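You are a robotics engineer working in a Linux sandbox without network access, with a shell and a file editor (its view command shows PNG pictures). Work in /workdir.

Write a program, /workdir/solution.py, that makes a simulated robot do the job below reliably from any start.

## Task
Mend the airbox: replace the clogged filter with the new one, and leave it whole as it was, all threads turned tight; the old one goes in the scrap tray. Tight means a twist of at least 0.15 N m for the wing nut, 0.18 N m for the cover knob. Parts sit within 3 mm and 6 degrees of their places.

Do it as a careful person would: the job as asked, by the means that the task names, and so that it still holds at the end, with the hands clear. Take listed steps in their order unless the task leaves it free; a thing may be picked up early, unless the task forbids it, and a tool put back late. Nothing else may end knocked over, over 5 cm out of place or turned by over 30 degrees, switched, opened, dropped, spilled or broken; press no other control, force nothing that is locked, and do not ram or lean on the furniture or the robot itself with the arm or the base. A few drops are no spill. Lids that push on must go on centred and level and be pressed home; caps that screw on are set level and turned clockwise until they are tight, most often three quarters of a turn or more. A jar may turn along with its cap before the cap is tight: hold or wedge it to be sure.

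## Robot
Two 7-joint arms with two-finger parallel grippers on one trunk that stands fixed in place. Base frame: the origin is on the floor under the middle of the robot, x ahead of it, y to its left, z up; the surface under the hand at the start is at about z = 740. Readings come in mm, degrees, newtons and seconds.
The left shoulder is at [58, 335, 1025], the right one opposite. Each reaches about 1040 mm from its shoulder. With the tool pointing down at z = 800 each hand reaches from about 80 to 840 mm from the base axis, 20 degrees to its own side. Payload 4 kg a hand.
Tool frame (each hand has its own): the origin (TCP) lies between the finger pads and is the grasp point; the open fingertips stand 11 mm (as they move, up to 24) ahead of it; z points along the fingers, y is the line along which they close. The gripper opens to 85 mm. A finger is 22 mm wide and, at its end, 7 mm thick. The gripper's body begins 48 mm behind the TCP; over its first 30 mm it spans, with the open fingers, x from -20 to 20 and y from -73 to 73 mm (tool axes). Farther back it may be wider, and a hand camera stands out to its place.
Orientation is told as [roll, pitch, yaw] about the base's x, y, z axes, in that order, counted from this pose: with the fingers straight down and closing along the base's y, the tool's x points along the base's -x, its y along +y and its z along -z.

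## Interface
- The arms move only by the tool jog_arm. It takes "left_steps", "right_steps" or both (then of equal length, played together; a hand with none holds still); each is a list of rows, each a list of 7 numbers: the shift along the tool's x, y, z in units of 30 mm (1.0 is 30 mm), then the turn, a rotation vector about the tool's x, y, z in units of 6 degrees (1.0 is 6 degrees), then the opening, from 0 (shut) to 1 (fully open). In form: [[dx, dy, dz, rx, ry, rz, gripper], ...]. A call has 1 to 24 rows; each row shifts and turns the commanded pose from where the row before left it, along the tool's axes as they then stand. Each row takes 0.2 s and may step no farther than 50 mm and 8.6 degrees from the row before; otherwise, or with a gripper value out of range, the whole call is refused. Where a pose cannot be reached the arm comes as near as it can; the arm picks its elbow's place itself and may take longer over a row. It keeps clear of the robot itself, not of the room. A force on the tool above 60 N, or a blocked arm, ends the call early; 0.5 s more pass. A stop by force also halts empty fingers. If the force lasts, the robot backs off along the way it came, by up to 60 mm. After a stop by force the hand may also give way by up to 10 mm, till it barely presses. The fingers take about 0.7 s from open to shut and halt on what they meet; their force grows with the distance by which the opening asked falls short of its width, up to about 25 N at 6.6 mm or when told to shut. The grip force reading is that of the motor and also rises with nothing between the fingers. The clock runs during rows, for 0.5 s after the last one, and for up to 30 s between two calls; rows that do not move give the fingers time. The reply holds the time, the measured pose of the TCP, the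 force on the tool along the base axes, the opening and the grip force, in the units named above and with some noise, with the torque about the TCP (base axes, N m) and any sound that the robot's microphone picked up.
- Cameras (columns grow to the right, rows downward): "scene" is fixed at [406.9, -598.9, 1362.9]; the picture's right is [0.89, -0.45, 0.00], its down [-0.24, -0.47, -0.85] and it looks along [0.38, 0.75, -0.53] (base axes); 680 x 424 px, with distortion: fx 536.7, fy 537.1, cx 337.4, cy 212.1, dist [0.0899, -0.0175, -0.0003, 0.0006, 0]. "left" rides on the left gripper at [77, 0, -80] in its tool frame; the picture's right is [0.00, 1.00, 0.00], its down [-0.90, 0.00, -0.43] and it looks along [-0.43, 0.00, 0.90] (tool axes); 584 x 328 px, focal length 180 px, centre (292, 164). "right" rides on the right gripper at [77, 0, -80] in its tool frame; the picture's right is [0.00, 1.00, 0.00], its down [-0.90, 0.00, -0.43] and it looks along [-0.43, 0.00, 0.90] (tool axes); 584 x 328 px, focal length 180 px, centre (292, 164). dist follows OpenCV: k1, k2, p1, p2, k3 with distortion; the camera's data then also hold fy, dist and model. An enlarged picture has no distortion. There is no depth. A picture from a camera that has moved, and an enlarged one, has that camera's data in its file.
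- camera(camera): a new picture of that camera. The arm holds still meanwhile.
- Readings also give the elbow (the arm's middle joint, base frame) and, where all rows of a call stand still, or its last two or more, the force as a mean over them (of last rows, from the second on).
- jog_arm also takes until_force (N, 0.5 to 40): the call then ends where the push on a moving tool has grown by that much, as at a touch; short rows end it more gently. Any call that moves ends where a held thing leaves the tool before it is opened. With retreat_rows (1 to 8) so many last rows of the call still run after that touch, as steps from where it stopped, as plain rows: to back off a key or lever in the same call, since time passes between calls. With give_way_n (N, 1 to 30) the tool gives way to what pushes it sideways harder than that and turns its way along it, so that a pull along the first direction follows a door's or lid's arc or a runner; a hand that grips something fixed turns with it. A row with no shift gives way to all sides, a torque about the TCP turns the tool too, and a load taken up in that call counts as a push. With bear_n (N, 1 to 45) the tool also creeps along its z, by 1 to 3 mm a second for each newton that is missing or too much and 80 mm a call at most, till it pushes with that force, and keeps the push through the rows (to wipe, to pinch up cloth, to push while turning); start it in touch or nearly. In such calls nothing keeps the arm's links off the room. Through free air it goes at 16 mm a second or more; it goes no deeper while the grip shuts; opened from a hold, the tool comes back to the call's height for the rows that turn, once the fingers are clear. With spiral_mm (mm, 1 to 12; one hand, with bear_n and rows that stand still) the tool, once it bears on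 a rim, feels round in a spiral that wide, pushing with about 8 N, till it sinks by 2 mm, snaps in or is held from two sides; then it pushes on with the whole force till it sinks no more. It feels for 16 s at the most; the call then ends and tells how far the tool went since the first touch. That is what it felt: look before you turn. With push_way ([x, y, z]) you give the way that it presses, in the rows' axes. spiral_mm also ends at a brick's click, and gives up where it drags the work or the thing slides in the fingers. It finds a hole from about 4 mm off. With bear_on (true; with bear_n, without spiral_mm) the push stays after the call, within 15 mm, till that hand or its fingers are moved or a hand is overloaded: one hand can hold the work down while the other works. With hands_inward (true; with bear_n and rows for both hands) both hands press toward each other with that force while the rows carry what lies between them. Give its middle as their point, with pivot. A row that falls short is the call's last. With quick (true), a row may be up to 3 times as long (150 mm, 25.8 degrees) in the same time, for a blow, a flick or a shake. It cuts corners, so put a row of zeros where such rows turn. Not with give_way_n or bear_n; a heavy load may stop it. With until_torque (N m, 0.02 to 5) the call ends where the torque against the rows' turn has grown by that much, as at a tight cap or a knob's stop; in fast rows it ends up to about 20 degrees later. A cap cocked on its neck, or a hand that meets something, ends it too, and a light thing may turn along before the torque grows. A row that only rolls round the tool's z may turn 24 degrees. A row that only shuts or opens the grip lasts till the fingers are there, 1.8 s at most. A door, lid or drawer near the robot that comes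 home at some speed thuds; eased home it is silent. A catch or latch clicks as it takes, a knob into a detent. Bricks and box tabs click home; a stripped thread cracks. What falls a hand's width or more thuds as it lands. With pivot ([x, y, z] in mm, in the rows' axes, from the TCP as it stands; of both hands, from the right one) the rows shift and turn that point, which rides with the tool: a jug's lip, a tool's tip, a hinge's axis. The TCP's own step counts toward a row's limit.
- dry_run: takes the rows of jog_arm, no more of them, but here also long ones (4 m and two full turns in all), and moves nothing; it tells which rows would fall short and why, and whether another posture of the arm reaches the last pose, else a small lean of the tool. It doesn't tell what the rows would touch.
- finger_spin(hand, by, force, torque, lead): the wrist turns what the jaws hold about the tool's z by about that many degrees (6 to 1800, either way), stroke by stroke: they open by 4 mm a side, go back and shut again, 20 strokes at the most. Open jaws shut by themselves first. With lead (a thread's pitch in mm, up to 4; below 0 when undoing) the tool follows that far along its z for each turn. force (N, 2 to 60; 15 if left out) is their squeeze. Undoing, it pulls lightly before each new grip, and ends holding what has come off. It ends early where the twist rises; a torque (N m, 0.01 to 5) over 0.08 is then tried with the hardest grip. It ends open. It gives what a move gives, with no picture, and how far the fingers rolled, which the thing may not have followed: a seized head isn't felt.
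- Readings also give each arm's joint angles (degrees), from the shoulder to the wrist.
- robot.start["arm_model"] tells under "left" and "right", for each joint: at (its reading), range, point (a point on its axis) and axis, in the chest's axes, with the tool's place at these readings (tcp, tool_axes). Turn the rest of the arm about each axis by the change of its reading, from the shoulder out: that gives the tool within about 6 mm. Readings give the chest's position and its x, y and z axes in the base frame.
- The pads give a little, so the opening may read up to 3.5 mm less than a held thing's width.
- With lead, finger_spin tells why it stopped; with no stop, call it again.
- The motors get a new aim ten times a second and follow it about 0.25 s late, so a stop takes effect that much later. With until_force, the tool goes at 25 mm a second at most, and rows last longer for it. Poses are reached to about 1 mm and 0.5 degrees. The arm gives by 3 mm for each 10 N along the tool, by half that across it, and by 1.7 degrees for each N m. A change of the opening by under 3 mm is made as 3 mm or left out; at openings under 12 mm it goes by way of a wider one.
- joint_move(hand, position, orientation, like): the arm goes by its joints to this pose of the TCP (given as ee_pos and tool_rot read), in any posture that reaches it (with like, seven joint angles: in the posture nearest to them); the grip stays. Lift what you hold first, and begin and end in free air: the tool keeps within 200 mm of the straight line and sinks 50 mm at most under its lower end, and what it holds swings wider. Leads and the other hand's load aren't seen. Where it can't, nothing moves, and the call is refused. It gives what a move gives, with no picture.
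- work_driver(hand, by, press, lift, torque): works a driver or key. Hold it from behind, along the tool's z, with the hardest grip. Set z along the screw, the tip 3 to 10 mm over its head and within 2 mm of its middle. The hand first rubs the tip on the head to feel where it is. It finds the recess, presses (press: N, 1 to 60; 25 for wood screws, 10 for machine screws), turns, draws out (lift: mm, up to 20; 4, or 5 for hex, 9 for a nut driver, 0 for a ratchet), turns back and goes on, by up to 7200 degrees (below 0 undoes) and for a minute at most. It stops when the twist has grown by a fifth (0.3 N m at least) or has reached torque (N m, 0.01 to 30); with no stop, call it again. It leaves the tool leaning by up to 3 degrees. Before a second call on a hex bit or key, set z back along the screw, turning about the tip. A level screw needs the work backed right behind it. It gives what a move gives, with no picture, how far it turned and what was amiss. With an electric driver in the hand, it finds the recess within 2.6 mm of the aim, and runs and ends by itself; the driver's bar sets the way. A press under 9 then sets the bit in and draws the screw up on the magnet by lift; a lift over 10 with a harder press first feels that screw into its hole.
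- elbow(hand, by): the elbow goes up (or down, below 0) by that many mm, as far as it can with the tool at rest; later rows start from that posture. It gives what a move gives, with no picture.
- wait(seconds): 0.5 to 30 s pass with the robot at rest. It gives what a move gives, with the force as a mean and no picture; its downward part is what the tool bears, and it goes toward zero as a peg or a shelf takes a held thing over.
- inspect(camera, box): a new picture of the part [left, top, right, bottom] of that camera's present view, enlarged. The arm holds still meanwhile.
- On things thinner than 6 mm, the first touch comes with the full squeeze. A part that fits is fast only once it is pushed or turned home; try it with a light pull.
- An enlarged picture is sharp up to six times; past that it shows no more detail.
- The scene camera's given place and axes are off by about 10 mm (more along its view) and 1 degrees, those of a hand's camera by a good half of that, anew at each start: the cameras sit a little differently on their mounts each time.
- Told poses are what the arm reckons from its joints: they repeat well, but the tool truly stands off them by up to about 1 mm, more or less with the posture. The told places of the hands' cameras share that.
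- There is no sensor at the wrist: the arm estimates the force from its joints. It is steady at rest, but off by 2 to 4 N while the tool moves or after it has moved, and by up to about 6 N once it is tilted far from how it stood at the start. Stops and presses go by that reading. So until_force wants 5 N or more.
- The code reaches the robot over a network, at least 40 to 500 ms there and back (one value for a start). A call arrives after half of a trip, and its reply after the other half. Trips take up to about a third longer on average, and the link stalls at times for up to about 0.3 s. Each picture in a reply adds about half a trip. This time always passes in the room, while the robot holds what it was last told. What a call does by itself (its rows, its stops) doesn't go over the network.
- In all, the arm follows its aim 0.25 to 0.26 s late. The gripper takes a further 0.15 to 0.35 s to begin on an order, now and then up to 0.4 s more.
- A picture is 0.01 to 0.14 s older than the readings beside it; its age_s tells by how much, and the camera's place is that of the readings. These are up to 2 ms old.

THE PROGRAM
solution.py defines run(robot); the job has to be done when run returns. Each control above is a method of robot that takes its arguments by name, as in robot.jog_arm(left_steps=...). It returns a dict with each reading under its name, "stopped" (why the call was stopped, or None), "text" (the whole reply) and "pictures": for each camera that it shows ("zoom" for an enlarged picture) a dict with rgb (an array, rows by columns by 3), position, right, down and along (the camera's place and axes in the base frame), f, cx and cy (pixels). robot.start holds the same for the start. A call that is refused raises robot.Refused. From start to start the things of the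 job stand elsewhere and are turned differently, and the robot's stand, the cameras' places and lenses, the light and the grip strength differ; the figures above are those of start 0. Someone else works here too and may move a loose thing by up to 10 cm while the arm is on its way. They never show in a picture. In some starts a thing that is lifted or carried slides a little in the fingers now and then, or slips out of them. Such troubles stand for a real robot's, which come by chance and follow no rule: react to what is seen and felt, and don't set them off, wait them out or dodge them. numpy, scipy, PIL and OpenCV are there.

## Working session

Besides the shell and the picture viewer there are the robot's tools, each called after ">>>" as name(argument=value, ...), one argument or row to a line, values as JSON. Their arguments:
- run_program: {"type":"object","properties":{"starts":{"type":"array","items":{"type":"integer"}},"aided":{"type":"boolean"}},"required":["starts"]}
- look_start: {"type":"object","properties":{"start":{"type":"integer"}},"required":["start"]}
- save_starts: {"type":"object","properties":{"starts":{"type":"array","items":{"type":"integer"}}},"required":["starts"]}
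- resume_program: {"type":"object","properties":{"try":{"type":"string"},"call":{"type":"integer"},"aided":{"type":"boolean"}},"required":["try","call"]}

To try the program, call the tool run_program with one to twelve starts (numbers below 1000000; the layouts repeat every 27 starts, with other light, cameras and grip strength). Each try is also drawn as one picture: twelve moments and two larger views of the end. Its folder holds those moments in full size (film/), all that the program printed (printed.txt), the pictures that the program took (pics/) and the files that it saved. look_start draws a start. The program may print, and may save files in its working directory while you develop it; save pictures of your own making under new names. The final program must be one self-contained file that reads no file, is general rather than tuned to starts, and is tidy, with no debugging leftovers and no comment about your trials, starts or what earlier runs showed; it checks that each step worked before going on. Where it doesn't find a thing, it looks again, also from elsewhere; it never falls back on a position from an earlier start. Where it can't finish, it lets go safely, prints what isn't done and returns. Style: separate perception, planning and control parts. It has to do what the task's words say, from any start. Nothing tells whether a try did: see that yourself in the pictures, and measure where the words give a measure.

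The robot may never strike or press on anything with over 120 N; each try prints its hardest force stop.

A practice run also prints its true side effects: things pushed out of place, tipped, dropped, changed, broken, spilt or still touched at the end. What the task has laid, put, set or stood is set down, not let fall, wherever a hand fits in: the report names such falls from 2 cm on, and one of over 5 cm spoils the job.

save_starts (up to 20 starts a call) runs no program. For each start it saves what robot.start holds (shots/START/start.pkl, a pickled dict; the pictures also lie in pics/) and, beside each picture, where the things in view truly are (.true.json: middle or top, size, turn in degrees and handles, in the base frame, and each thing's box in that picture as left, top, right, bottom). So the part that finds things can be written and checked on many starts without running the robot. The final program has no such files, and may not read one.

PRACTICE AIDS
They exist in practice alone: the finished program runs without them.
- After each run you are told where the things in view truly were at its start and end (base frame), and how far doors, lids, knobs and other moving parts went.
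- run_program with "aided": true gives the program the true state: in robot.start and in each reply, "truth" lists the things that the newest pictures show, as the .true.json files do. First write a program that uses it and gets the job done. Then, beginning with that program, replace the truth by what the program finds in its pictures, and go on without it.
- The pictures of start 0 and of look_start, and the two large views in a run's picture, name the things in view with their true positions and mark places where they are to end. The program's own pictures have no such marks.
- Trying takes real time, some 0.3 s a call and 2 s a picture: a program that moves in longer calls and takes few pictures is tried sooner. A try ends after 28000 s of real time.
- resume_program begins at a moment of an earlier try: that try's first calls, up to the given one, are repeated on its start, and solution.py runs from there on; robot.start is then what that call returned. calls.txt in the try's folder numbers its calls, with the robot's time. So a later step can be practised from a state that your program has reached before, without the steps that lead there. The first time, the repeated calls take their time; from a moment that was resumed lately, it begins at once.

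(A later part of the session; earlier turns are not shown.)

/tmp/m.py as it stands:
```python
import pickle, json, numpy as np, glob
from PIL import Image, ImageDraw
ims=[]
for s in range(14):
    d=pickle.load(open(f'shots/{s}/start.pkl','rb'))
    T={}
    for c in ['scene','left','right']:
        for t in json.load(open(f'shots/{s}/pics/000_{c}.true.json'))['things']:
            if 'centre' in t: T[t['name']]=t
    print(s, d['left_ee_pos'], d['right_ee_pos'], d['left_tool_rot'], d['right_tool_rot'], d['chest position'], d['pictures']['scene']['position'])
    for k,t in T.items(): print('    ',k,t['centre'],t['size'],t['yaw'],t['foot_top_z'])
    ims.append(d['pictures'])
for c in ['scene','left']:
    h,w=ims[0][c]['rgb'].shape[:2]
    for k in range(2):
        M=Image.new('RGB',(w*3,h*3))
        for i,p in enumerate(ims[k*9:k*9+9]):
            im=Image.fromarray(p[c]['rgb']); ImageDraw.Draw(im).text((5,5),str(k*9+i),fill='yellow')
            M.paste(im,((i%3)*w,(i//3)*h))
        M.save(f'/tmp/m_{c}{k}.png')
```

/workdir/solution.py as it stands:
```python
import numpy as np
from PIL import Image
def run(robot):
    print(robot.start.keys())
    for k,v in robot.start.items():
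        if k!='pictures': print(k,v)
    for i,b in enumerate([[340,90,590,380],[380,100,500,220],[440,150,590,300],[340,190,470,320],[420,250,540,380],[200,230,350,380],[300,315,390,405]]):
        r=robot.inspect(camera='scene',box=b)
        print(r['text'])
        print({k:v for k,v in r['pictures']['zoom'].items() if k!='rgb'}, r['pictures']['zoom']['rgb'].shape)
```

View /tmp/m_scene0.png

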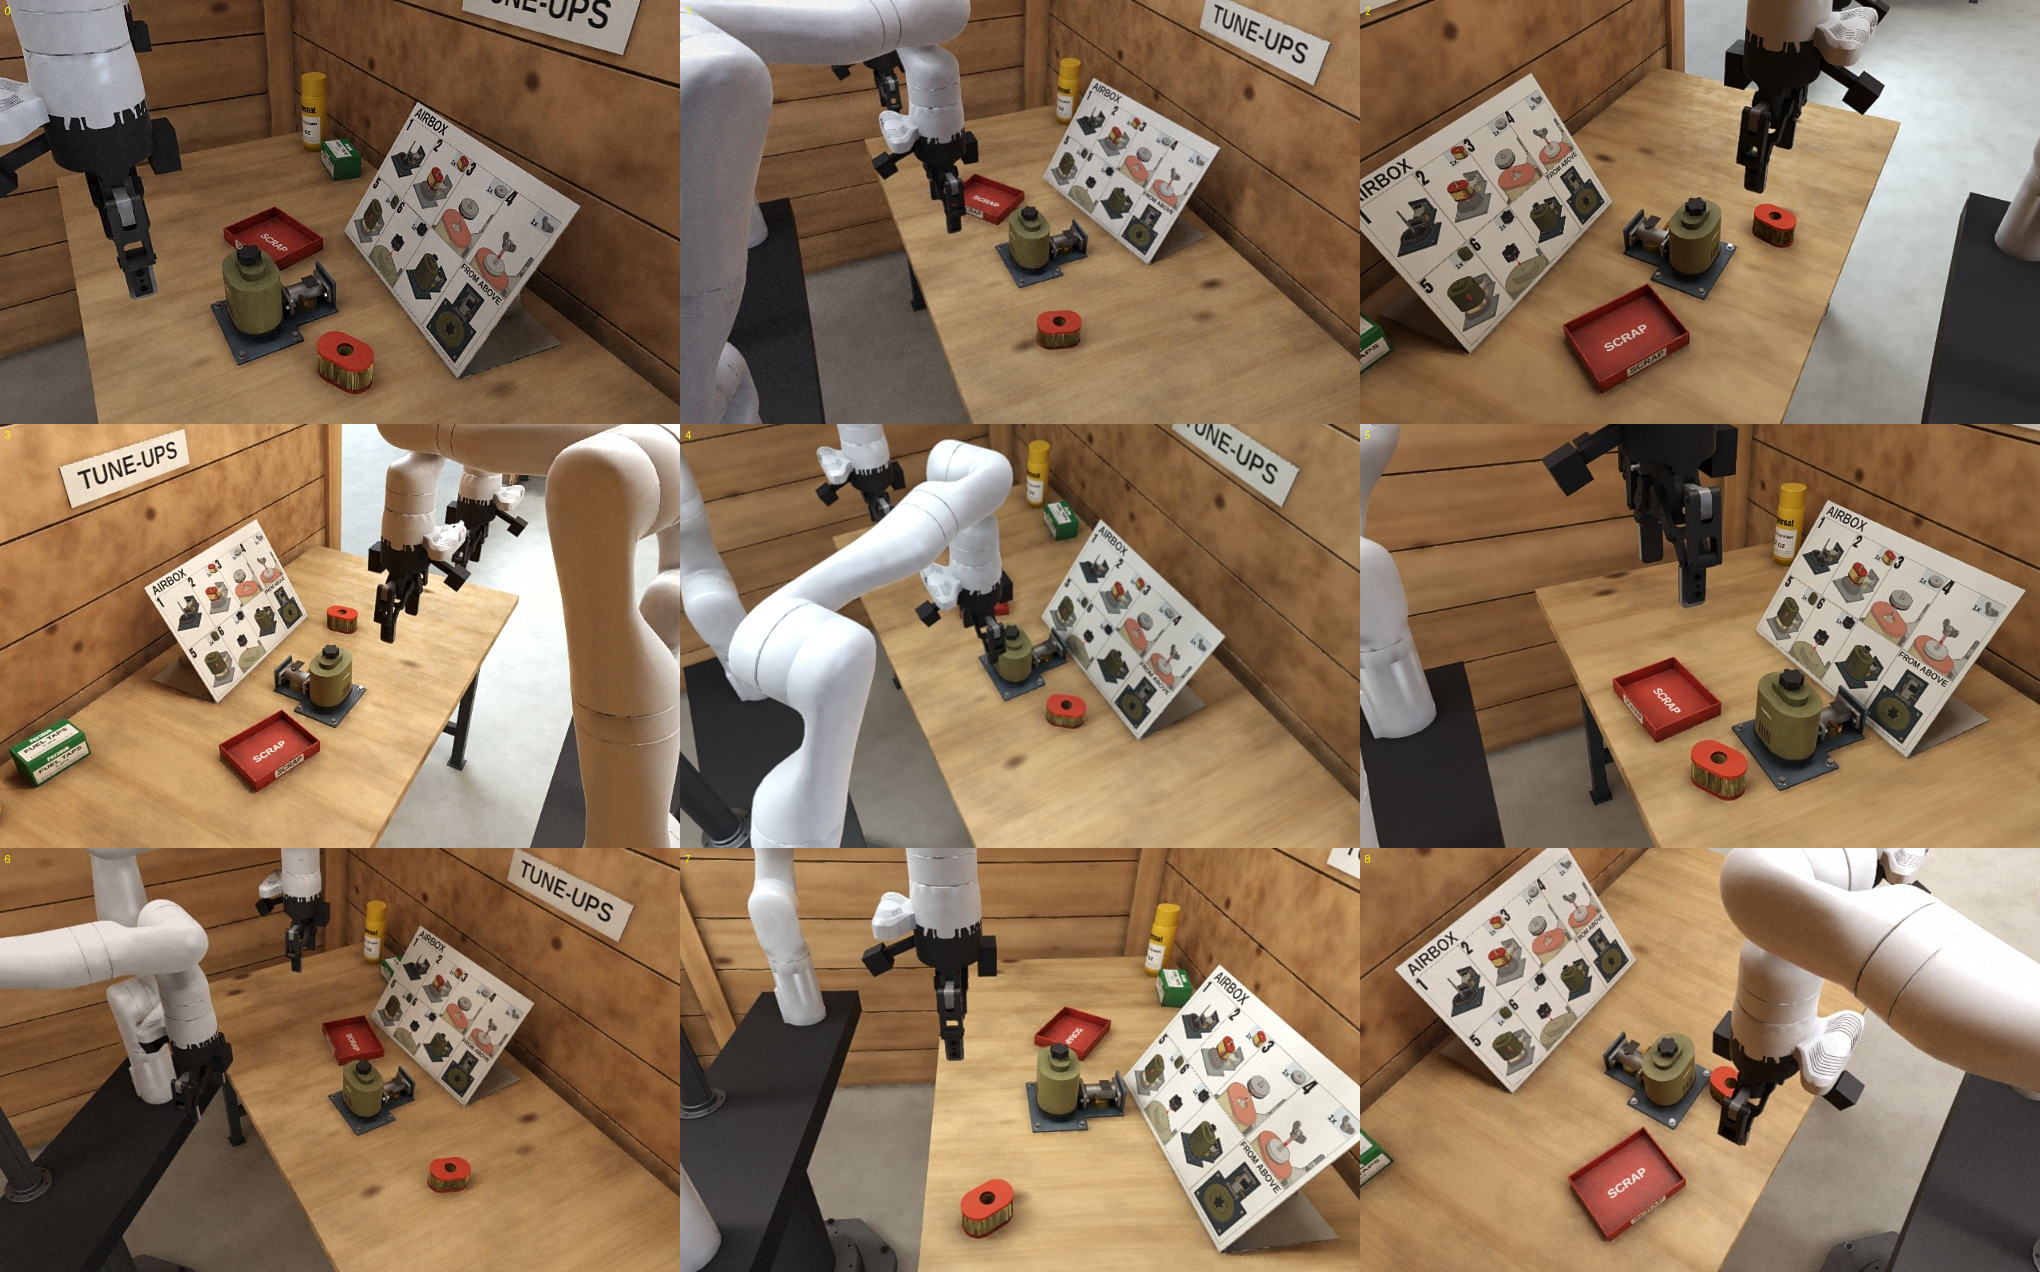

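View /tmp/m_left0.png

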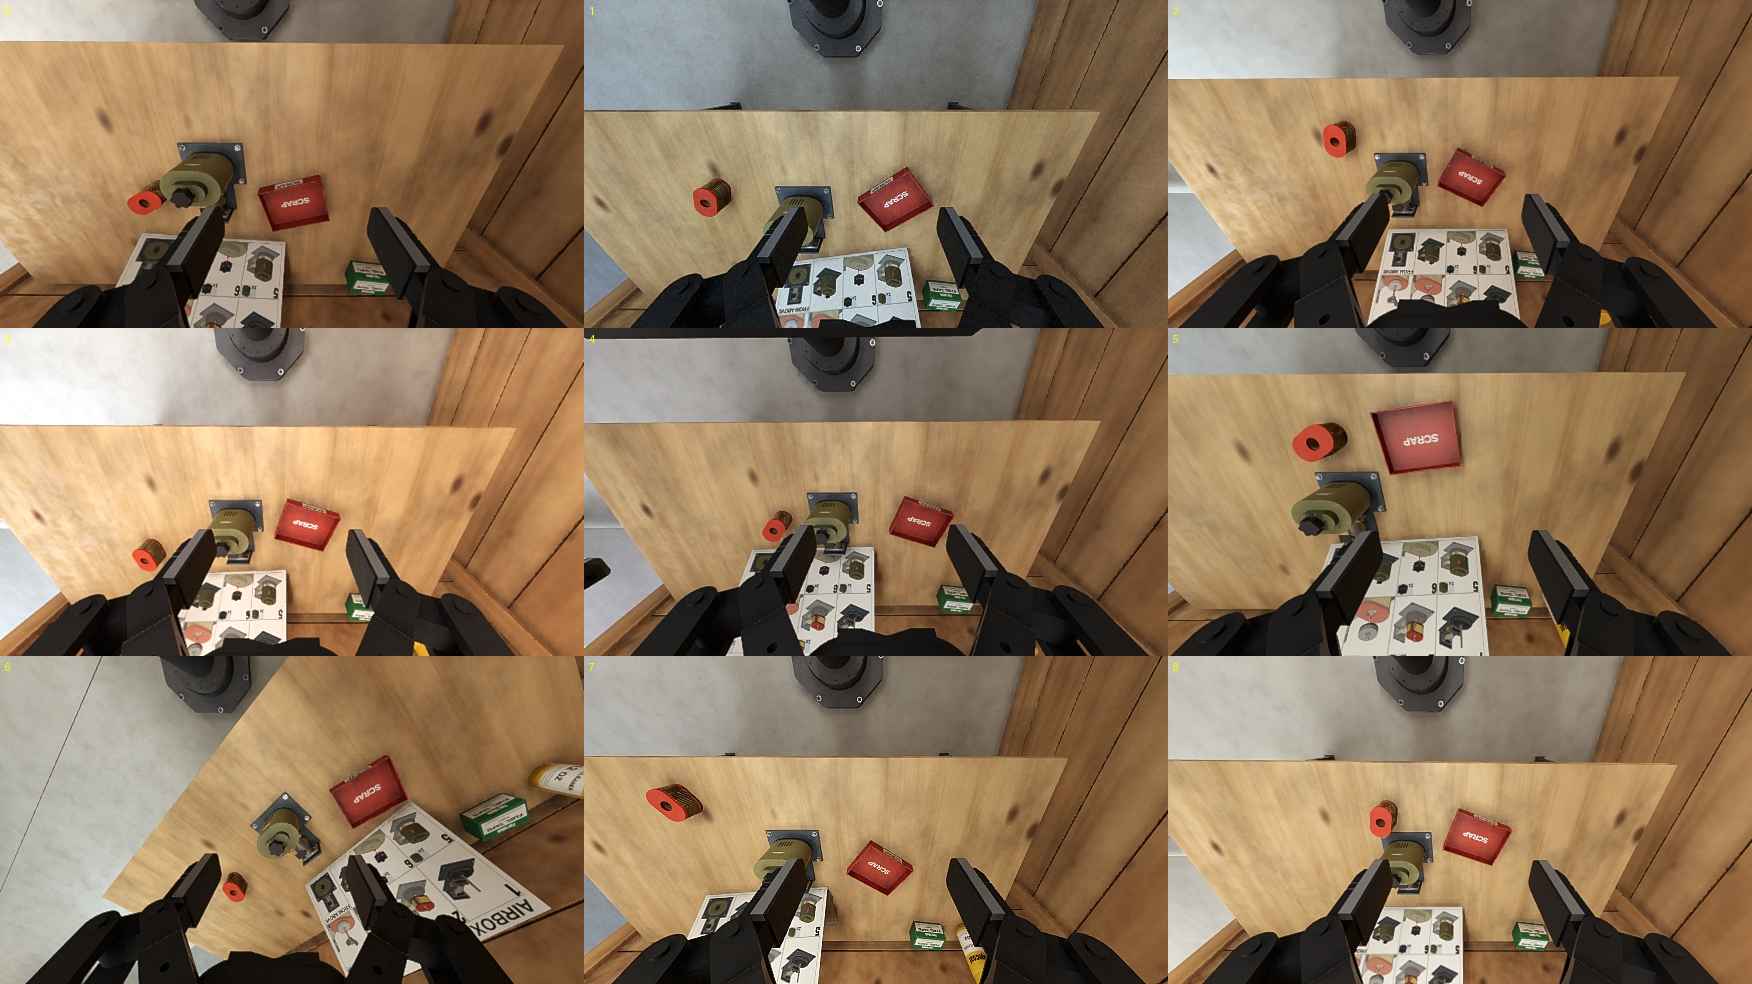

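```bash
cd /workdir; sed -i 's/range(14)/range(17)/' /tmp/m.py; python3 /tmp/m.py | tail -16
```

```text
     airbox cover [600.0, 0.0, 819.0] [112.0, 78.0, 98.0] -90.0 [770.0, 868.0]
     cover knob [600.0, 0.0, 878.0] [36.0, 33.0, 20.0] -90.0 [868.0, 888.0]
     scrap tray [489.0, 236.0, 755.0] [160.0, 130.0, 30.0] -82.0 [740.0, 770.0]
14 [435.1, 148.5, 1138.5] [417.4, -192.2, 1125.5] [0.0, 0.0, 0.0] [0.0, 0.1, 0.3] [0.0, -0.0, 1025.0] [ 301.9  670.  1430.5]
     new filter [446.0, -125.0, 765.0] [88.0, 54.0, 50.0] 144.0 [740.0, 790.0]
     airbox cover [600.0, -50.0, 819.0] [112.0, 78.0, 98.0] -90.0 [770.0, 868.0]
     cover knob [600.0, -50.0, 878.0] [36.0, 33.0, 20.0] -90.0 [868.0, 888.0]
     scrap tray [565.0, 195.0, 755.0] [160.0, 130.0, 30.0] -83.0 [740.0, 770.0]
15 [426.2, 172.4, 1081.2] [416.5, -196.3, 1143.8] [-0.1, -0.1, -0.1] [0.0, -0.1, 0.0] [-0.0, -0.2, 1024.8] [ 291.9  554.7 1464.5]
     new filter [725.0, -233.0, 765.0] [88.0, 54.0, 50.0] -72.0 [740.0, 790.0]
     airbox cover [650.0, 0.0, 819.0] [112.0, 78.0, 98.0] -90.0 [770.0, 868.0]
     cover knob [650.0, 0.0, 878.0] [36.0, 33.0, 20.0] -90.0 [868.0, 888.0]
16 [414.0, 199.4, 1153.8] [426.3, -172.2, 1069.0] [0.0, 0.0, 0.0] [0.1, -0.1, 0.0] [-0.0, -0.1, 1025.0] [ 303.6 -681.4 1412. ]
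     new filter [579.0, -177.0, 765.0] [88.0, 54.0, 50.0] 50.0 [740.0, 790.0]
     airbox cover [650.0, 0.0, 819.0] [112.0, 78.0, 98.0] -90.0 [770.0, 868.0]
     cover knob [650.0, 0.0, 878.0] [36.0, 33.0, 20.0] -90.0 [868.0, 888.0]
```

View /tmp/m_left1.png

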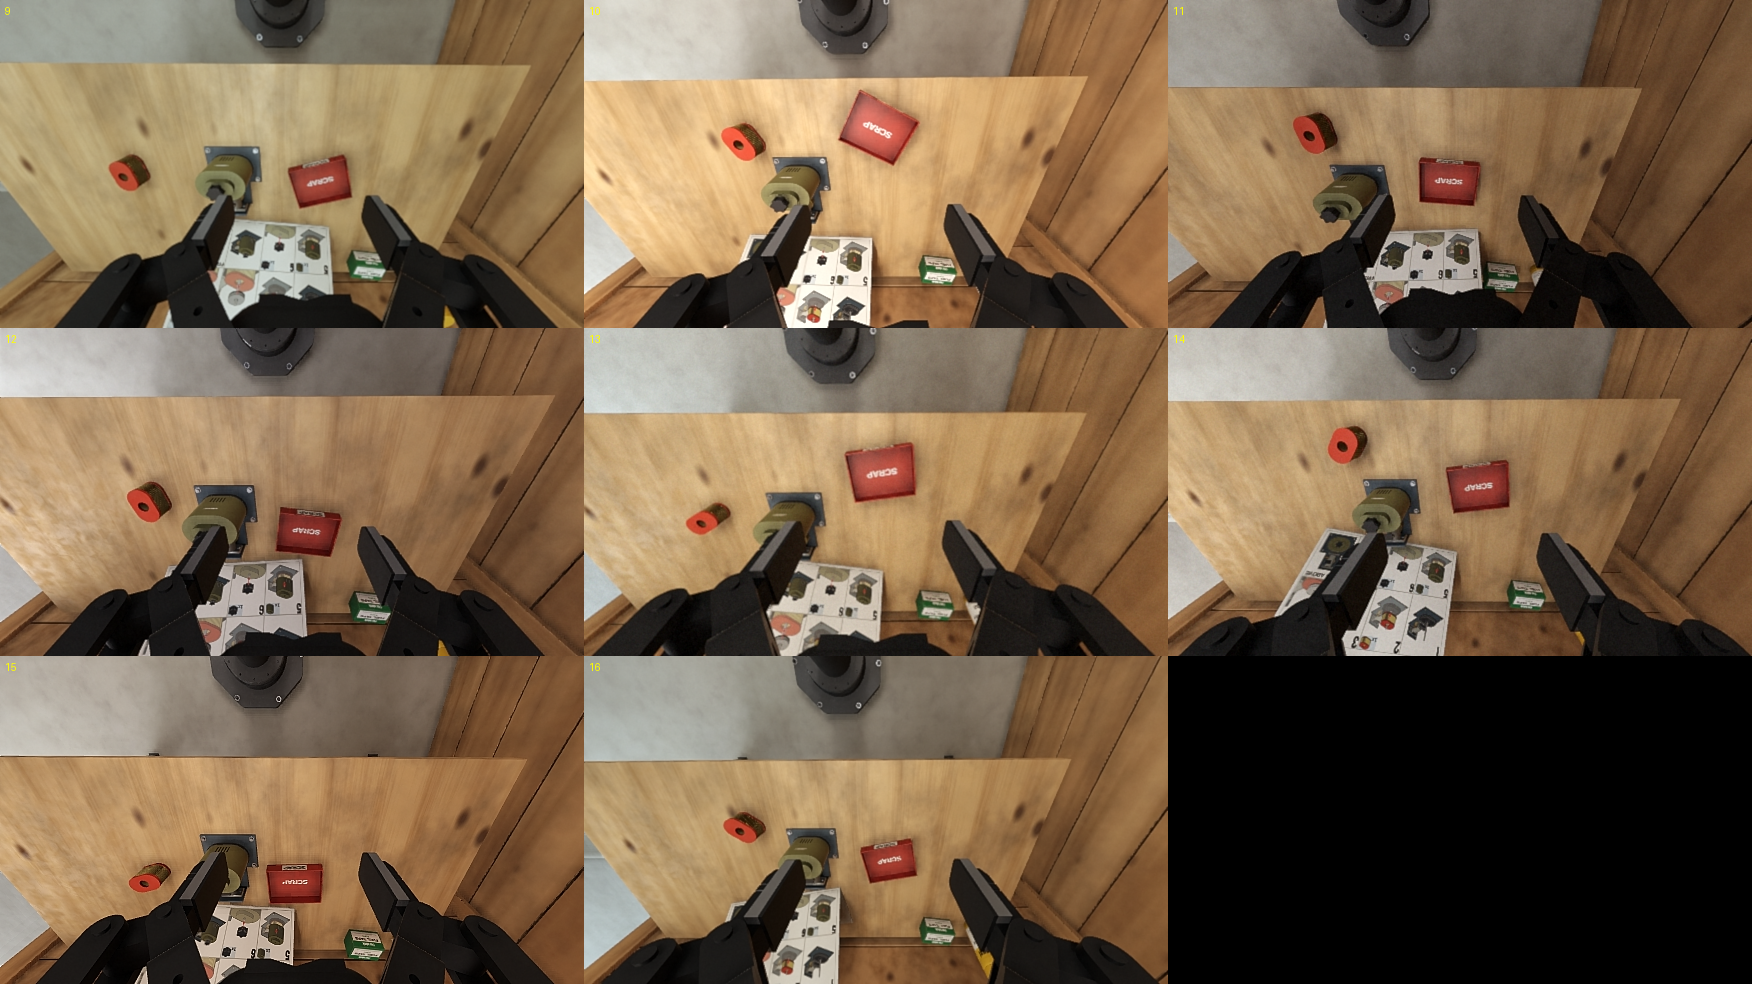

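```bash
mkdir -p /workdir/dev; cd /workdir/dev; cat > explib.py <<'E'
import numpy as np, math, pickle
from scipy.spatial.transform import Rotation as Rot
R0=np.diag([-1.,1,-1])
def Rof(rpy): return Rot.from_euler('xyz',rpy,degrees=True).as_matrix()@R0
class H:
    def __init__(s,robot,side,grip=1.0):
        s.r=robot; s.side=side; s.last=robot.start; s.g=grip; s.n=0
    def get(s,k): return s.last[s.side+'_'+k]
    @property
    def p(s): return np.array(s.get('ee_pos'))
    @property
    def R(s): return Rof(s.get('tool_rot'))
    def show(s,tag):
        r=s.last
        print('%s t=%.1f p=%s rot=%s F=%s M=%s w=%s gf=%s j7=%s stopped=%s'%(tag,r['t'],s.get('ee_pos'),s.get('tool_rot'),s.get('force'),s.get('moment'),s.get('gripper_width'),s.get('finger_force'),s.get('joint angles'),r['stopped']))
        extra=[l for l in r['text'].split('\n') if not l.startswith(('left_','right_','chest','t:'))]
        if extra: print('     TEXT:',extra)
    def truth(s):
        for t in s.last.get('truth',[]): print('     ',t)
    def jog(s,rows,tag='jog',**k):
        s.last=s.r.jog_arm(**{s.side+'_steps':[[float(x) for x in r] for r in rows]},**k); s.show(tag); return s.last
    def rows(s,p,R,step=40,rstep=8):
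        p0,Ra=s.p,s.R
        rv=Rot.from_matrix(Ra.T@R).as_rotvec(degrees=True)
        n=max(1,math.ceil(np.linalg.norm(p-p0)/step),math.ceil(np.linalg.norm(rv)/rstep))
        out=[];Rc=Ra
        for i in range(n):
            out.append([*(Rc.T@(p-p0)/n/30),*(rv/n/6),s.g]); Rc=Rc@Rot.from_rotvec(rv/n,degrees=True).as_matrix()
        return out
    def move(s,p,yaw=None,step=40,tag='move',R=None,**k):
        p=np.array(p,float)
        if R is None: R=s.R if yaw is None else Rof([0,0,yaw])
        rows=s.rows(p,R,step)
        for i in range(0,len(rows),24): s.jog(rows[i:i+24],tag+str(list(np.round(p,1).tolist())),**k)
    def grip(s,mm):
        s.g=mm/85; s.jog([[0,0,0,0,0,0,s.g]]+[[0,0,0,0,0,0,s.g]]*2,'grip%s'%mm)
    def call(s,name,**k):
        s.last=getattr(s.r,name)(**k); s.show(name+str(k)); return s.last
    def zoom(s,P,half=40,cam=None):
        cam=cam or s.side
        r=s.r.camera(camera=cam); c=r['pictures'][cam]
        d=np.array(P)-c['position']; z=d@c['along']
        u=c['cx']+c['f']*(d@c['right'])/z; v=c['cy']+c['f']*(d@c['down'])/z; h=c['f']*half/z
        Hh,W=c['rgb'].shape[:2]
        r2=s.r.inspect(camera=cam,box=[int(max(0,u-h)),int(max(0,v-h)),int(min(W,u+h)),int(min(Hh,v+h))])
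        for t in r.get('truth',[]): print('     ',t)
        return r2['pictures']['zoom']
E
cat > e1.py <<'E'
def run(robot):
    h=H(robot,'left')
    h.move([600,50,960],0); print(h.last.keys(), list(h.last['pictures'].keys()))
    h.move([600,50,960],0)
    h.zoom([600,50,888],70)
    h.move([600,50,920],0)
    h.zoom([600,50,888],30)
    h.move([600,50,920],60)
    h.zoom([600,50,888],30)
    h.move([600,50,920],0)
    h.grip(55)
    h.move([600,50,890],0,step=10,until_force=10)
    h.zoom([600,50,888],50,'scene')
    h.grip(0)
    h.zoom([600,50,888],50,'scene')
    h.call('finger_spin',hand='left',by=-1800,lead=-1.0,force=25)
    h.zoom([600,50,888],50,'scene')
E
cat explib.py e1.py > ../solution.py
```

```text
(no output)
```

>>> run_program(
  starts=[0],
  aided=true,
)

```text
start 0: the program ran to its end; ended at 83 s after 21 calls; force stops 0; side effects: none; picture: runs/004_start0/film.png
truly, at the start (base frame, mm): new filter middle [681.0, -111.0, 765.0], turned -61.0 degrees; airbox cover middle [600.0, 50.0, 819.0], turned -90.0 degrees; cover knob middle [600.0, 50.0, 878.0], turned -90.0 degrees; scrap tray top [710.0, 248.0, 744.0], turned -75.0 degrees; scrap tray middle [710.0, 248.0, 755.0], turned -75.0 degrees
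truly, at the end (base frame, mm): new filter middle [681.0, -111.0, 765.0], turned -61.0 degrees; airbox cover middle [600.0, 50.0, 819.0], turned -90.0 degrees; cover knob middle [600.0, 50.0, 880.0], turned 40.0 degrees; scrap tray top [710.0, 248.0, 744.0], turned -75.0 degrees; scrap tray middle [710.0, 248.0, 755.0], turned -75.0 degrees; leaflet middle [936.0, 4.0, 873.0], turned -95.0 degrees
120.0], 'yaw': -75.0}
      {'name': 'scrap tray', 'centre': [710.0, 248.0, 755.0], 'size': [160.0, 130.0, 30.0], 'yaw': -75.0, 'tilt': 0, 'foot_top_z': [740.0, 770.0]}
      {'name': 'leaflet', 'centre': [936.0, 4.0, 873.0], 'size': [420.0, 193.0, 265.0], 'yaw': -95.0, 'tilt': 0, 'foot_top_z': [740.0, 1005.0]}
grip0 t=17.4 p=[599.6, 49.9, 891.1] rot=[0.0, -0.1, 0.0] F=[0.6, 0.0, 1.9] M=[0.0, 0.08, -0.09] w=36.1 gf=25.4 j7=[9.4, 54.8, -44.0, 61.0, 35.9, 76.3, 132.0] stopped=None
     TEXT: ["left joints allow a turn about the tool's z of: [50.0, -350.0]"]
      {'name': 'new filter', 'centre': [681.0, -111.0, 765.0], 'size': [88.0, 54.0, 50.0], 'yaw': -61.0, 'tilt': 0, 'foot_top_z': [740.0, 790.0]}
      {'name': 'airbox cover', 'centre': [600.0, 50.0, 819.0], 'size': [112.0, 78.0, 98.0], 'yaw': -90.0, 'tilt': 0, 'foot_top_z': [770.0, 868.0]}
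      {'name': 'cover knob', 'centre': [600.0, 50.0, 878.0], 'size': [36.0, 33.0, 20.0], 'yaw': -90.0, 'tilt': 0, 'foot_top_z': [868.0, 888.0]}
      {'name': 'scrap tray', 'top': [710.0, 248.0, 744.0], 'size': [150.0, 120.0], 'yaw': -75.0}
      {'name': 'scrap tray', 'centre': [710.0, 248.0, 755.0], 'size': [160.0, 130.0, 30.0], 'yaw': -75.0, 'tilt': 0, 'foot_top_z': [740.0, 770.0]}
      {'name': 'leaflet', 'centre': [936.0, 4.0, 873.0], 'size': [420.0, 193.0, 265.0], 'yaw': -95.0, 'tilt': 0, 'foot_top_z': [740.0, 1005.0]}
finger_spin{'hand': 'left', 'by': -1800, 'lead': -1.0, 'force': 25} t=82.5 p=[599.6, 49.7, 893.4] rot=[-0.3, 0.4, -50.2] F=[1.0, 0.4, -0.9] M=[-0.12, 0.06, 0.0] w=54.0 gf=0.1 j7=[40.0, 49.7, 28.7, 61.8, -22.5, 74.0, -143.6] stopped=None
     TEXT: ['fingers rolled: -850.0', 'strokes: 5']
      {'name': 'new filter', 'centre': [681.0, -111.0, 765.0], 'size': [88.0, 54.0, 50.0], 'yaw': -61.0, 'tilt': 0, 'foot_top_z': [740.0, 790.0]}
      {'name': 'airbox cover', 'centre': [600.0, 50.0, 819.0], 'size': [112.0, 78.0, 98.0], 'yaw': -90.0, 'tilt': 0, 'foot_top_z': [770.0, 868.0]}
      {'name': 'cover knob', 'centre': [600.0, 50.0, 880.0], 'size': [36.0, 33.0, 20.0], 'yaw': 40.0, 'tilt': 0, 'foot_top_z': [870.0, 890.0]}
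      {'name': 'scrap tray', 'top': [710.0, 248.0, 744.0], 'size': [150.0, 120.0], 'yaw': -75.0}
      {'name': 'scrap tray', 'centre': [710.0, 248.0, 755.0], 'size': [160.0, 130.0, 30.0], 'yaw': -75.0, 'tilt': 0, 'foot_top_z': [740.0, 770.0]}
      {'name': 'leaflet', 'centre': [936.0, 4.0, 873.0], 'size': [420.0, 193.0, 265.0], 'yaw': -95.0, 'tilt': 0, 'foot_top_z': [740.0, 1005.0]}
```

```bash
cd /workdir; grep -v "'name'" runs/004_start0/printed.txt; cat runs/004_start0/calls.txt; ls runs/004_start0/pics
cat > dev/mont.py <<'E'
import sys
from PIL import Image, ImageDraw
out,cols=sys.argv[1],int(sys.argv[2]); fs=sys.argv[3:]
ims=[Image.open(f).convert('RGB') for f in fs]
w=max(i.width for i in ims); h=max(i.height for i in ims)
rows=(len(ims)+cols-1)//cols
M=Image.new('RGB',(w*cols,h*rows))
for k,(i,f) in enumerate(zip(ims,fs)):
    ImageDraw.Draw(i).text((4,4),f.split('/')[-1],fill='yellow'); M.paste(i,((k%cols)*w,(k//cols)*h))
M.save(out)
E
python3 dev/mont.py /tmp/a.png 3 runs/004_start0/pics/*zoom.png
```

```text
move[600.0, 50.0, 960.0] t=2.8 p=[600.1, 50.6, 960.9] rot=[0.0, 0.0, 0.0] F=[-0.7, 0.9, -1.2] M=[-0.14, -0.08, 0.05] w=85.1 gf=0.1 j7=[10.5, 51.7, -45.2, 53.2, 33.9, 85.9, 134.8] stopped=None
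     TEXT: ["left joints allow a turn about the tool's z of: [50.0, -340.0]"]
dict_keys(['stopped', 'text', 't', 'left_ee_pos', 'left_tool_rot', 'left_force', 'left_moment', 'left_gripper_width', 'left_finger_force', 'left_joint angles', 'left_elbow', 'right_ee_pos', 'right_tool_rot', 'right_force', 'right_moment', 'right_gripper_width', 'right_finger_force', 'right_joint angles', 'right_elbow', "left joints allow a turn about the tool's z of", 'chest position', 'chest axes', 'truth', 'pictures']) []
move[600.0, 50.0, 960.0] t=4.4 p=[599.5, 49.5, 959.6] rot=[0.0, 0.0, 0.0] F=[-1.2, 1.4, -0.2] M=[-0.24, -0.15, 0.03] w=85.1 gf=0.0 j7=[10.6, 51.7, -45.1, 53.3, 33.9, 85.7, 134.7] stopped=None
     TEXT: ["left joints allow a turn about the tool's z of: [50.0, -340.0]"]
move[600.0, 50.0, 920.0] t=5.9 p=[600.1, 49.2, 920.2] rot=[0.0, 0.0, 0.0] F=[-0.4, 1.1, -1.8] M=[-0.19, -0.02, -0.09] w=85.1 gf=0.2 j7=[9.9, 53.5, -44.3, 57.7, 34.7, 80.4, 133.3] stopped=None
     TEXT: ["left joints allow a turn about the tool's z of: [50.0, -350.0]"]
move[600.0, 50.0, 920.0] t=8.7 p=[599.9, 50.6, 920.1] rot=[0.2, 0.0, 60.2] F=[0.2, 0.8, -1.0] M=[0.01, 0.03, 0.01] w=85.1 gf=0.0 j7=[14.3, 50.4, -31.4, 57.9, 24.2, 77.6, 78.7] stopped=None
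     TEXT: ["left joints allow a turn about the tool's z of: [110.0, -290.0]"]
move[600.0, 50.0, 920.0] t=11.5 p=[600.6, 50.5, 919.3] rot=[0.0, -0.1, -0.2] F=[-0.8, 0.0, -1.5] M=[0.02, -0.2, -0.1] w=85.1 gf=0.0 j7=[9.6, 53.5, -44.8, 58.1, 35.2, 80.2, 133.2] stopped=None
     TEXT: ["left joints allow a turn about the tool's z of: [50.0, -350.0]"]
grip55 t=13.2 p=[600.6, 50.4, 919.3] rot=[0.0, -0.1, 0.0] F=[-0.8, -0.1, -1.5] M=[0.02, -0.21, -0.1] w=55.2 gf=0.0 j7=[9.6, 53.5, -44.7, 58.1, 35.1, 80.1, 133.1] stopped=None
     TEXT: ["left joints allow a turn about the tool's z of: [50.0, -350.0]"]
move[600.0, 50.0, 890.0] t=15.0 p=[599.6, 50.1, 890.7] rot=[0.0, -0.1, -0.1] F=[0.2, -0.3, 1.0] M=[0.0, 0.1, -0.05] w=55.2 gf=0.1 j7=[9.4, 54.9, -44.0, 60.9, 35.9, 76.4, 132.0] stopped=None
     TEXT: ["left joints allow a turn about the tool's z of: [50.0, -350.0]"]
grip0 t=17.4 p=[599.6, 49.9, 891.1] rot=[0.0, -0.1, 0.0] F=[0.6, 0.0, 1.9] M=[0.0, 0.08, -0.09] w=36.1 gf=25.4 j7=[9.4, 54.8, -44.0, 61.0, 35.9, 76.3, 132.0] stopped=None
     TEXT: ["left joints allow a turn about the tool's z of: [50.0, -350.0]"]
finger_spin{'hand': 'left', 'by': -1800, 'lead': -1.0, 'force': 25} t=82.5 p=[599.6, 49.7, 893.4] rot=[-0.3, 0.4, -50.2] F=[1.0, 0.4, -0.9] M=[-0.12, 0.06, 0.0] w=54.0 gf=0.1 j7=[40.0, 49.7, 28.7, 61.8, -22.5, 74.0, -143.6] stopped=None
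     TEXT: ['fingers rolled: -850.0', 'strokes: 5']
1 2.8 s jog_arm
2 4.4 s jog_arm
3 4.5 s camera
4 4.8 s inspect
5 5.9 s jog_arm
6 6.1 s camera
7 6.4 s inspect
8 8.7 s jog_arm
9 8.9 s camera
10 9.1 s inspect
11 11.5 s jog_arm
12 13.2 s jog_arm
13 15.0 s jog_arm
14 15.2 s camera
15 15.4 s inspect
16 17.4 s jog_arm
17 17.6 s camera
18 17.8 s inspect
19 82.5 s finger_spin
20 82.6 s camera
21 82.9 s inspect
000_left.json
000_left.png
000_right.json
000_right.png
000_scene.json
000_scene.png
003_left.json
003_left.png
004_zoom.json
004_zoom.png
007_left.json
007_left.png
008_zoom.json
008_zoom.png
010_left.json
010_left.png
011_zoom.json
011_zoom.png
016_scene.json
016_scene.png
017_zoom.json
017_zoom.png
019_scene.json
019_scene.png
020_zoom.json
020_zoom.png
023_scene.json
023_scene.png
024_zoom.json
024_zoom.png
```

View /tmp/a.png

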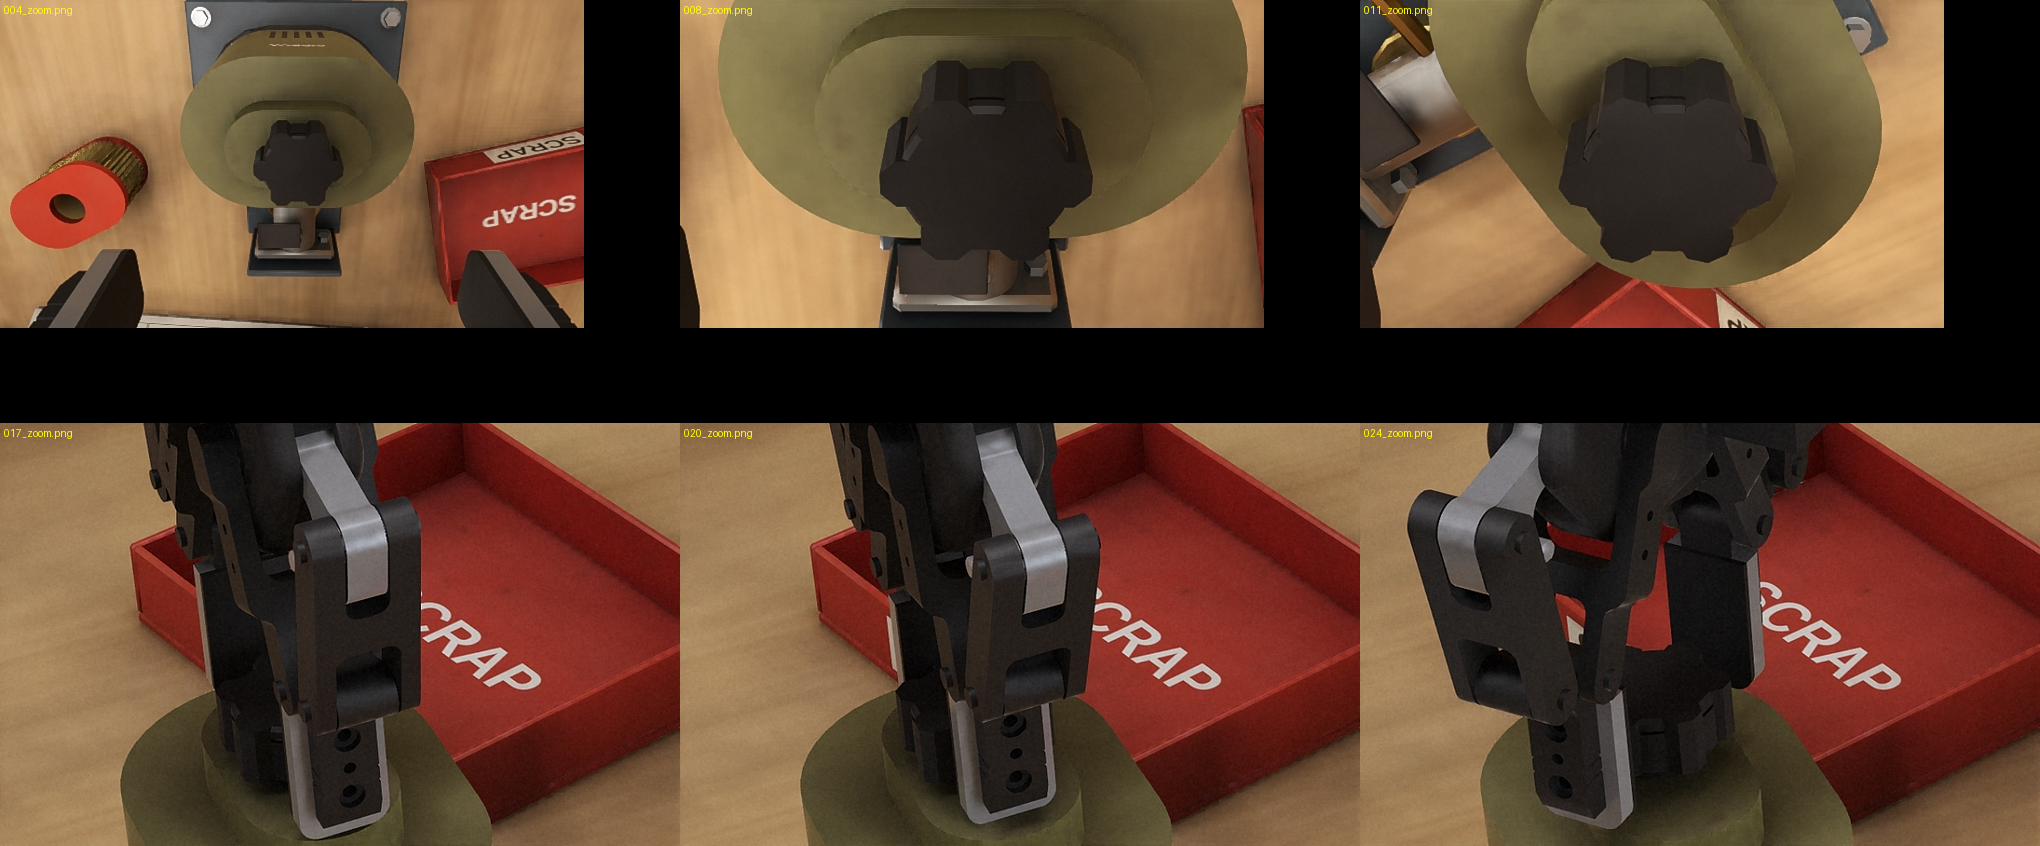

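```bash
cd /workdir/dev; cat > e2.py <<'E'
def run(robot):
    h=H(robot,'left')
    for i in range(4):
        r=h.call('finger_spin',hand='left',by=-1800,lead=-1.0,force=25)
        h.zoom([600,50,888],50,'scene')
        if h.get('finger_force')>5: break
    h.g=0
    h.move(h.p+[0,0,30],step=10)
    h.zoom([600,50,888],50,'scene')
    h.zoom([600,50,888],50)
E
cat explib.py e2.py > ../solution.py
```

```text
(no output)
```

>>> resume_program(
  try="runs/004_start0",
  call=19,
  aided=true,
)

```text
start 0: the program ran to its end; ended at 228 s after 11 calls; force stops 0; side effects: ac knob is still touched; picture: runs/005_start0/film.png
truly, at the start (base frame, mm): new filter middle [681.0, -111.0, 765.0], turned -61.0 degrees; airbox cover middle [600.0, 50.0, 819.0], turned -90.0 degrees; cover knob middle [600.0, 50.0, 878.0], turned -90.0 degrees; scrap tray top [710.0, 248.0, 744.0], turned -75.0 degrees; scrap tray middle [710.0, 248.0, 755.0], turned -75.0 degrees
truly, at the end (base frame, mm): new filter middle [681.0, -111.0, 765.0], turned -61.0 degrees; airbox cover middle [600.0, 50.0, 819.0], turned -90.0 degrees; cover knob middle [600.0, 50.0, 919.0], turned 59.0 degrees; scrap tray top [710.0, 248.0, 744.0], turned -75.0 degrees; scrap tray middle [710.0, 248.0, 755.0], turned -75.0 degrees; leaflet middle [936.0, 4.0, 873.0], turned -95.0 degrees
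.0, 'tilt': 0, 'foot_top_z': [770.0, 868.0]}
      {'name': 'cover knob', 'centre': [599.0, 50.0, 890.0], 'size': [36.0, 33.0, 20.0], 'yaw': 59.0, 'tilt': 0, 'foot_top_z': [880.0, 900.0]}
      {'name': 'scrap tray', 'top': [710.0, 248.0, 744.0], 'size': [150.0, 120.0], 'yaw': -75.0}
      {'name': 'scrap tray', 'centre': [710.0, 248.0, 755.0], 'size': [160.0, 130.0, 30.0], 'yaw': -75.0, 'tilt': 0, 'foot_top_z': [740.0, 770.0]}
      {'name': 'leaflet', 'centre': [936.0, 4.0, 873.0], 'size': [420.0, 193.0, 265.0], 'yaw': -95.0, 'tilt': 0, 'foot_top_z': [740.0, 1005.0]}
move[599.3, 50.3, 935.9] t=226.7 p=[599.5, 50.4, 936.0] rot=[0.4, -0.5, -30.1] F=[0.3, 0.7, -0.6] M=[-0.19, -0.01, 0.02] w=36.1 gf=25.1 j7=[42.4, 47.8, 34.6, 59.2, -25.1, 79.1, -162.6] stopped=None
     TEXT: ["left joints allow a turn about the tool's z of: [360.0, -20.0]"]
      {'name': 'new filter', 'centre': [681.0, -111.0, 765.0], 'size': [88.0, 54.0, 50.0], 'yaw': -61.0, 'tilt': 0, 'foot_top_z': [740.0, 790.0]}
      {'name': 'airbox cover', 'centre': [600.0, 50.0, 819.0], 'size': [112.0, 78.0, 98.0], 'yaw': -90.0, 'tilt': 0, 'foot_top_z': [770.0, 868.0]}
      {'name': 'cover knob', 'centre': [600.0, 50.0, 920.0], 'size': [36.0, 33.0, 20.0], 'yaw': 59.0, 'tilt': 0, 'foot_top_z': [910.0, 930.0]}
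      {'name': 'scrap tray', 'top': [710.0, 248.0, 744.0], 'size': [150.0, 120.0], 'yaw': -75.0}
      {'name': 'scrap tray', 'centre': [710.0, 248.0, 755.0], 'size': [160.0, 130.0, 30.0], 'yaw': -75.0, 'tilt': 0, 'foot_top_z': [740.0, 770.0]}
      {'name': 'leaflet', 'centre': [936.0, 4.0, 873.0], 'size': [420.0, 193.0, 265.0], 'yaw': -95.0, 'tilt': 0, 'foot_top_z': [740.0, 1005.0]}
      {'name': 'new filter', 'centre': [681.0, -111.0, 765.0], 'size': [88.0, 54.0, 50.0], 'yaw': -61.0, 'tilt': 0, 'foot_top_z': [740.0, 790.0]}
      {'name': 'airbox cover', 'centre': [600.0, 50.0, 819.0], 'size': [112.0, 78.0, 98.0], 'yaw': -90.0, 'tilt': 0, 'foot_top_z': [770.0, 868.0]}
      {'name': 'cover knob', 'centre': [600.0, 50.0, 919.0], 'size': [36.0, 33.0, 20.0], 'yaw': 59.0, 'tilt': 0, 'foot_top_z': [909.0, 929.0]}
      {'name': 'scrap tray', 'top': [710.0, 248.0, 744.0], 'size': [150.0, 120.0], 'yaw': -75.0}
      {'name': 'scrap tray', 'centre': [710.0, 248.0, 755.0], 'size': [160.0, 130.0, 30.0], 'yaw': -75.0, 'tilt': 0, 'foot_top_z': [740.0, 770.0]}
      {'name': 'leaflet', 'centre': [936.0, 4.0, 873.0], 'size': [420.0, 193.0, 265.0], 'yaw': -95.0, 'tilt': 0, 'foot_top_z': [740.0, 1005.0]}
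```

```bash
cd /workdir; grep -v "'name'" runs/005_start0/printed.txt;grep  "knob" runs/005_start0/printed.txt; cat runs/005_start0/calls.txt | tail -12; python3 dev/mont.py /tmp/a.png 3 runs/005_start0/pics/*zoom.png
```

```text
finger_spin{'hand': 'left', 'by': -1800, 'lead': -1.0, 'force': 25} t=154.8 p=[599.7, 49.8, 897.3] rot=[-0.2, 0.0, -30.1] F=[-0.2, 0.3, -1.3] M=[-0.08, -0.01, 0.01] w=54.0 gf=0.2 j7=[42.0, 50.0, 33.5, 62.2, -26.2, 74.7, -161.4] stopped=None
     TEXT: ['fingers rolled: -740.0', 'strokes: 5']
finger_spin{'hand': 'left', 'by': -1800, 'lead': -1.0, 'force': 25} t=224.9 p=[599.3, 50.3, 905.9] rot=[0.4, -0.4, -30.1] F=[0.3, 0.3, -1.4] M=[-0.02, -0.04, -0.01] w=36.1 gf=24.9 j7=[42.7, 49.2, 34.2, 62.4, -25.8, 74.9, -161.7] stopped=it has come off its thread and is still held
     TEXT: ['fingers rolled: -720.0', 'strokes: 5', 'stopped: it has come off its thread and is still held']
move[599.3, 50.3, 935.9] t=226.7 p=[599.5, 50.4, 936.0] rot=[0.4, -0.5, -30.1] F=[0.3, 0.7, -0.6] M=[-0.19, -0.01, 0.02] w=36.1 gf=25.1 j7=[42.4, 47.8, 34.6, 59.2, -25.1, 79.1, -162.6] stopped=None
     TEXT: ["left joints allow a turn about the tool's z of: [360.0, -20.0]"]
      {'name': 'cover knob', 'centre': [600.0, 50.0, 882.0], 'size': [36.0, 33.0, 20.0], 'yaw': 60.0, 'tilt': 0, 'foot_top_z': [872.0, 892.0]}
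      {'name': 'cover knob', 'centre': [599.0, 50.0, 890.0], 'size': [36.0, 33.0, 20.0], 'yaw': 59.0, 'tilt': 0, 'foot_top_z': [880.0, 900.0]}
      {'name': 'cover knob', 'centre': [600.0, 50.0, 920.0], 'size': [36.0, 33.0, 20.0], 'yaw': 59.0, 'tilt': 0, 'foot_top_z': [910.0, 930.0]}
      {'name': 'cover knob', 'centre': [600.0, 50.0, 919.0], 'size': [36.0, 33.0, 20.0], 'yaw': 59.0, 'tilt': 0, 'foot_top_z': [909.0, 929.0]}
19 82.5 s finger_spin
20 154.8 s finger_spin
21 154.9 s camera
22 155.2 s inspect
23 224.9 s finger_spin
24 225.0 s camera
25 225.3 s inspect
26 226.7 s jog_arm
27 226.8 s camera
28 227.1 s inspect
29 227.4 s camera
30 227.6 s inspect
```

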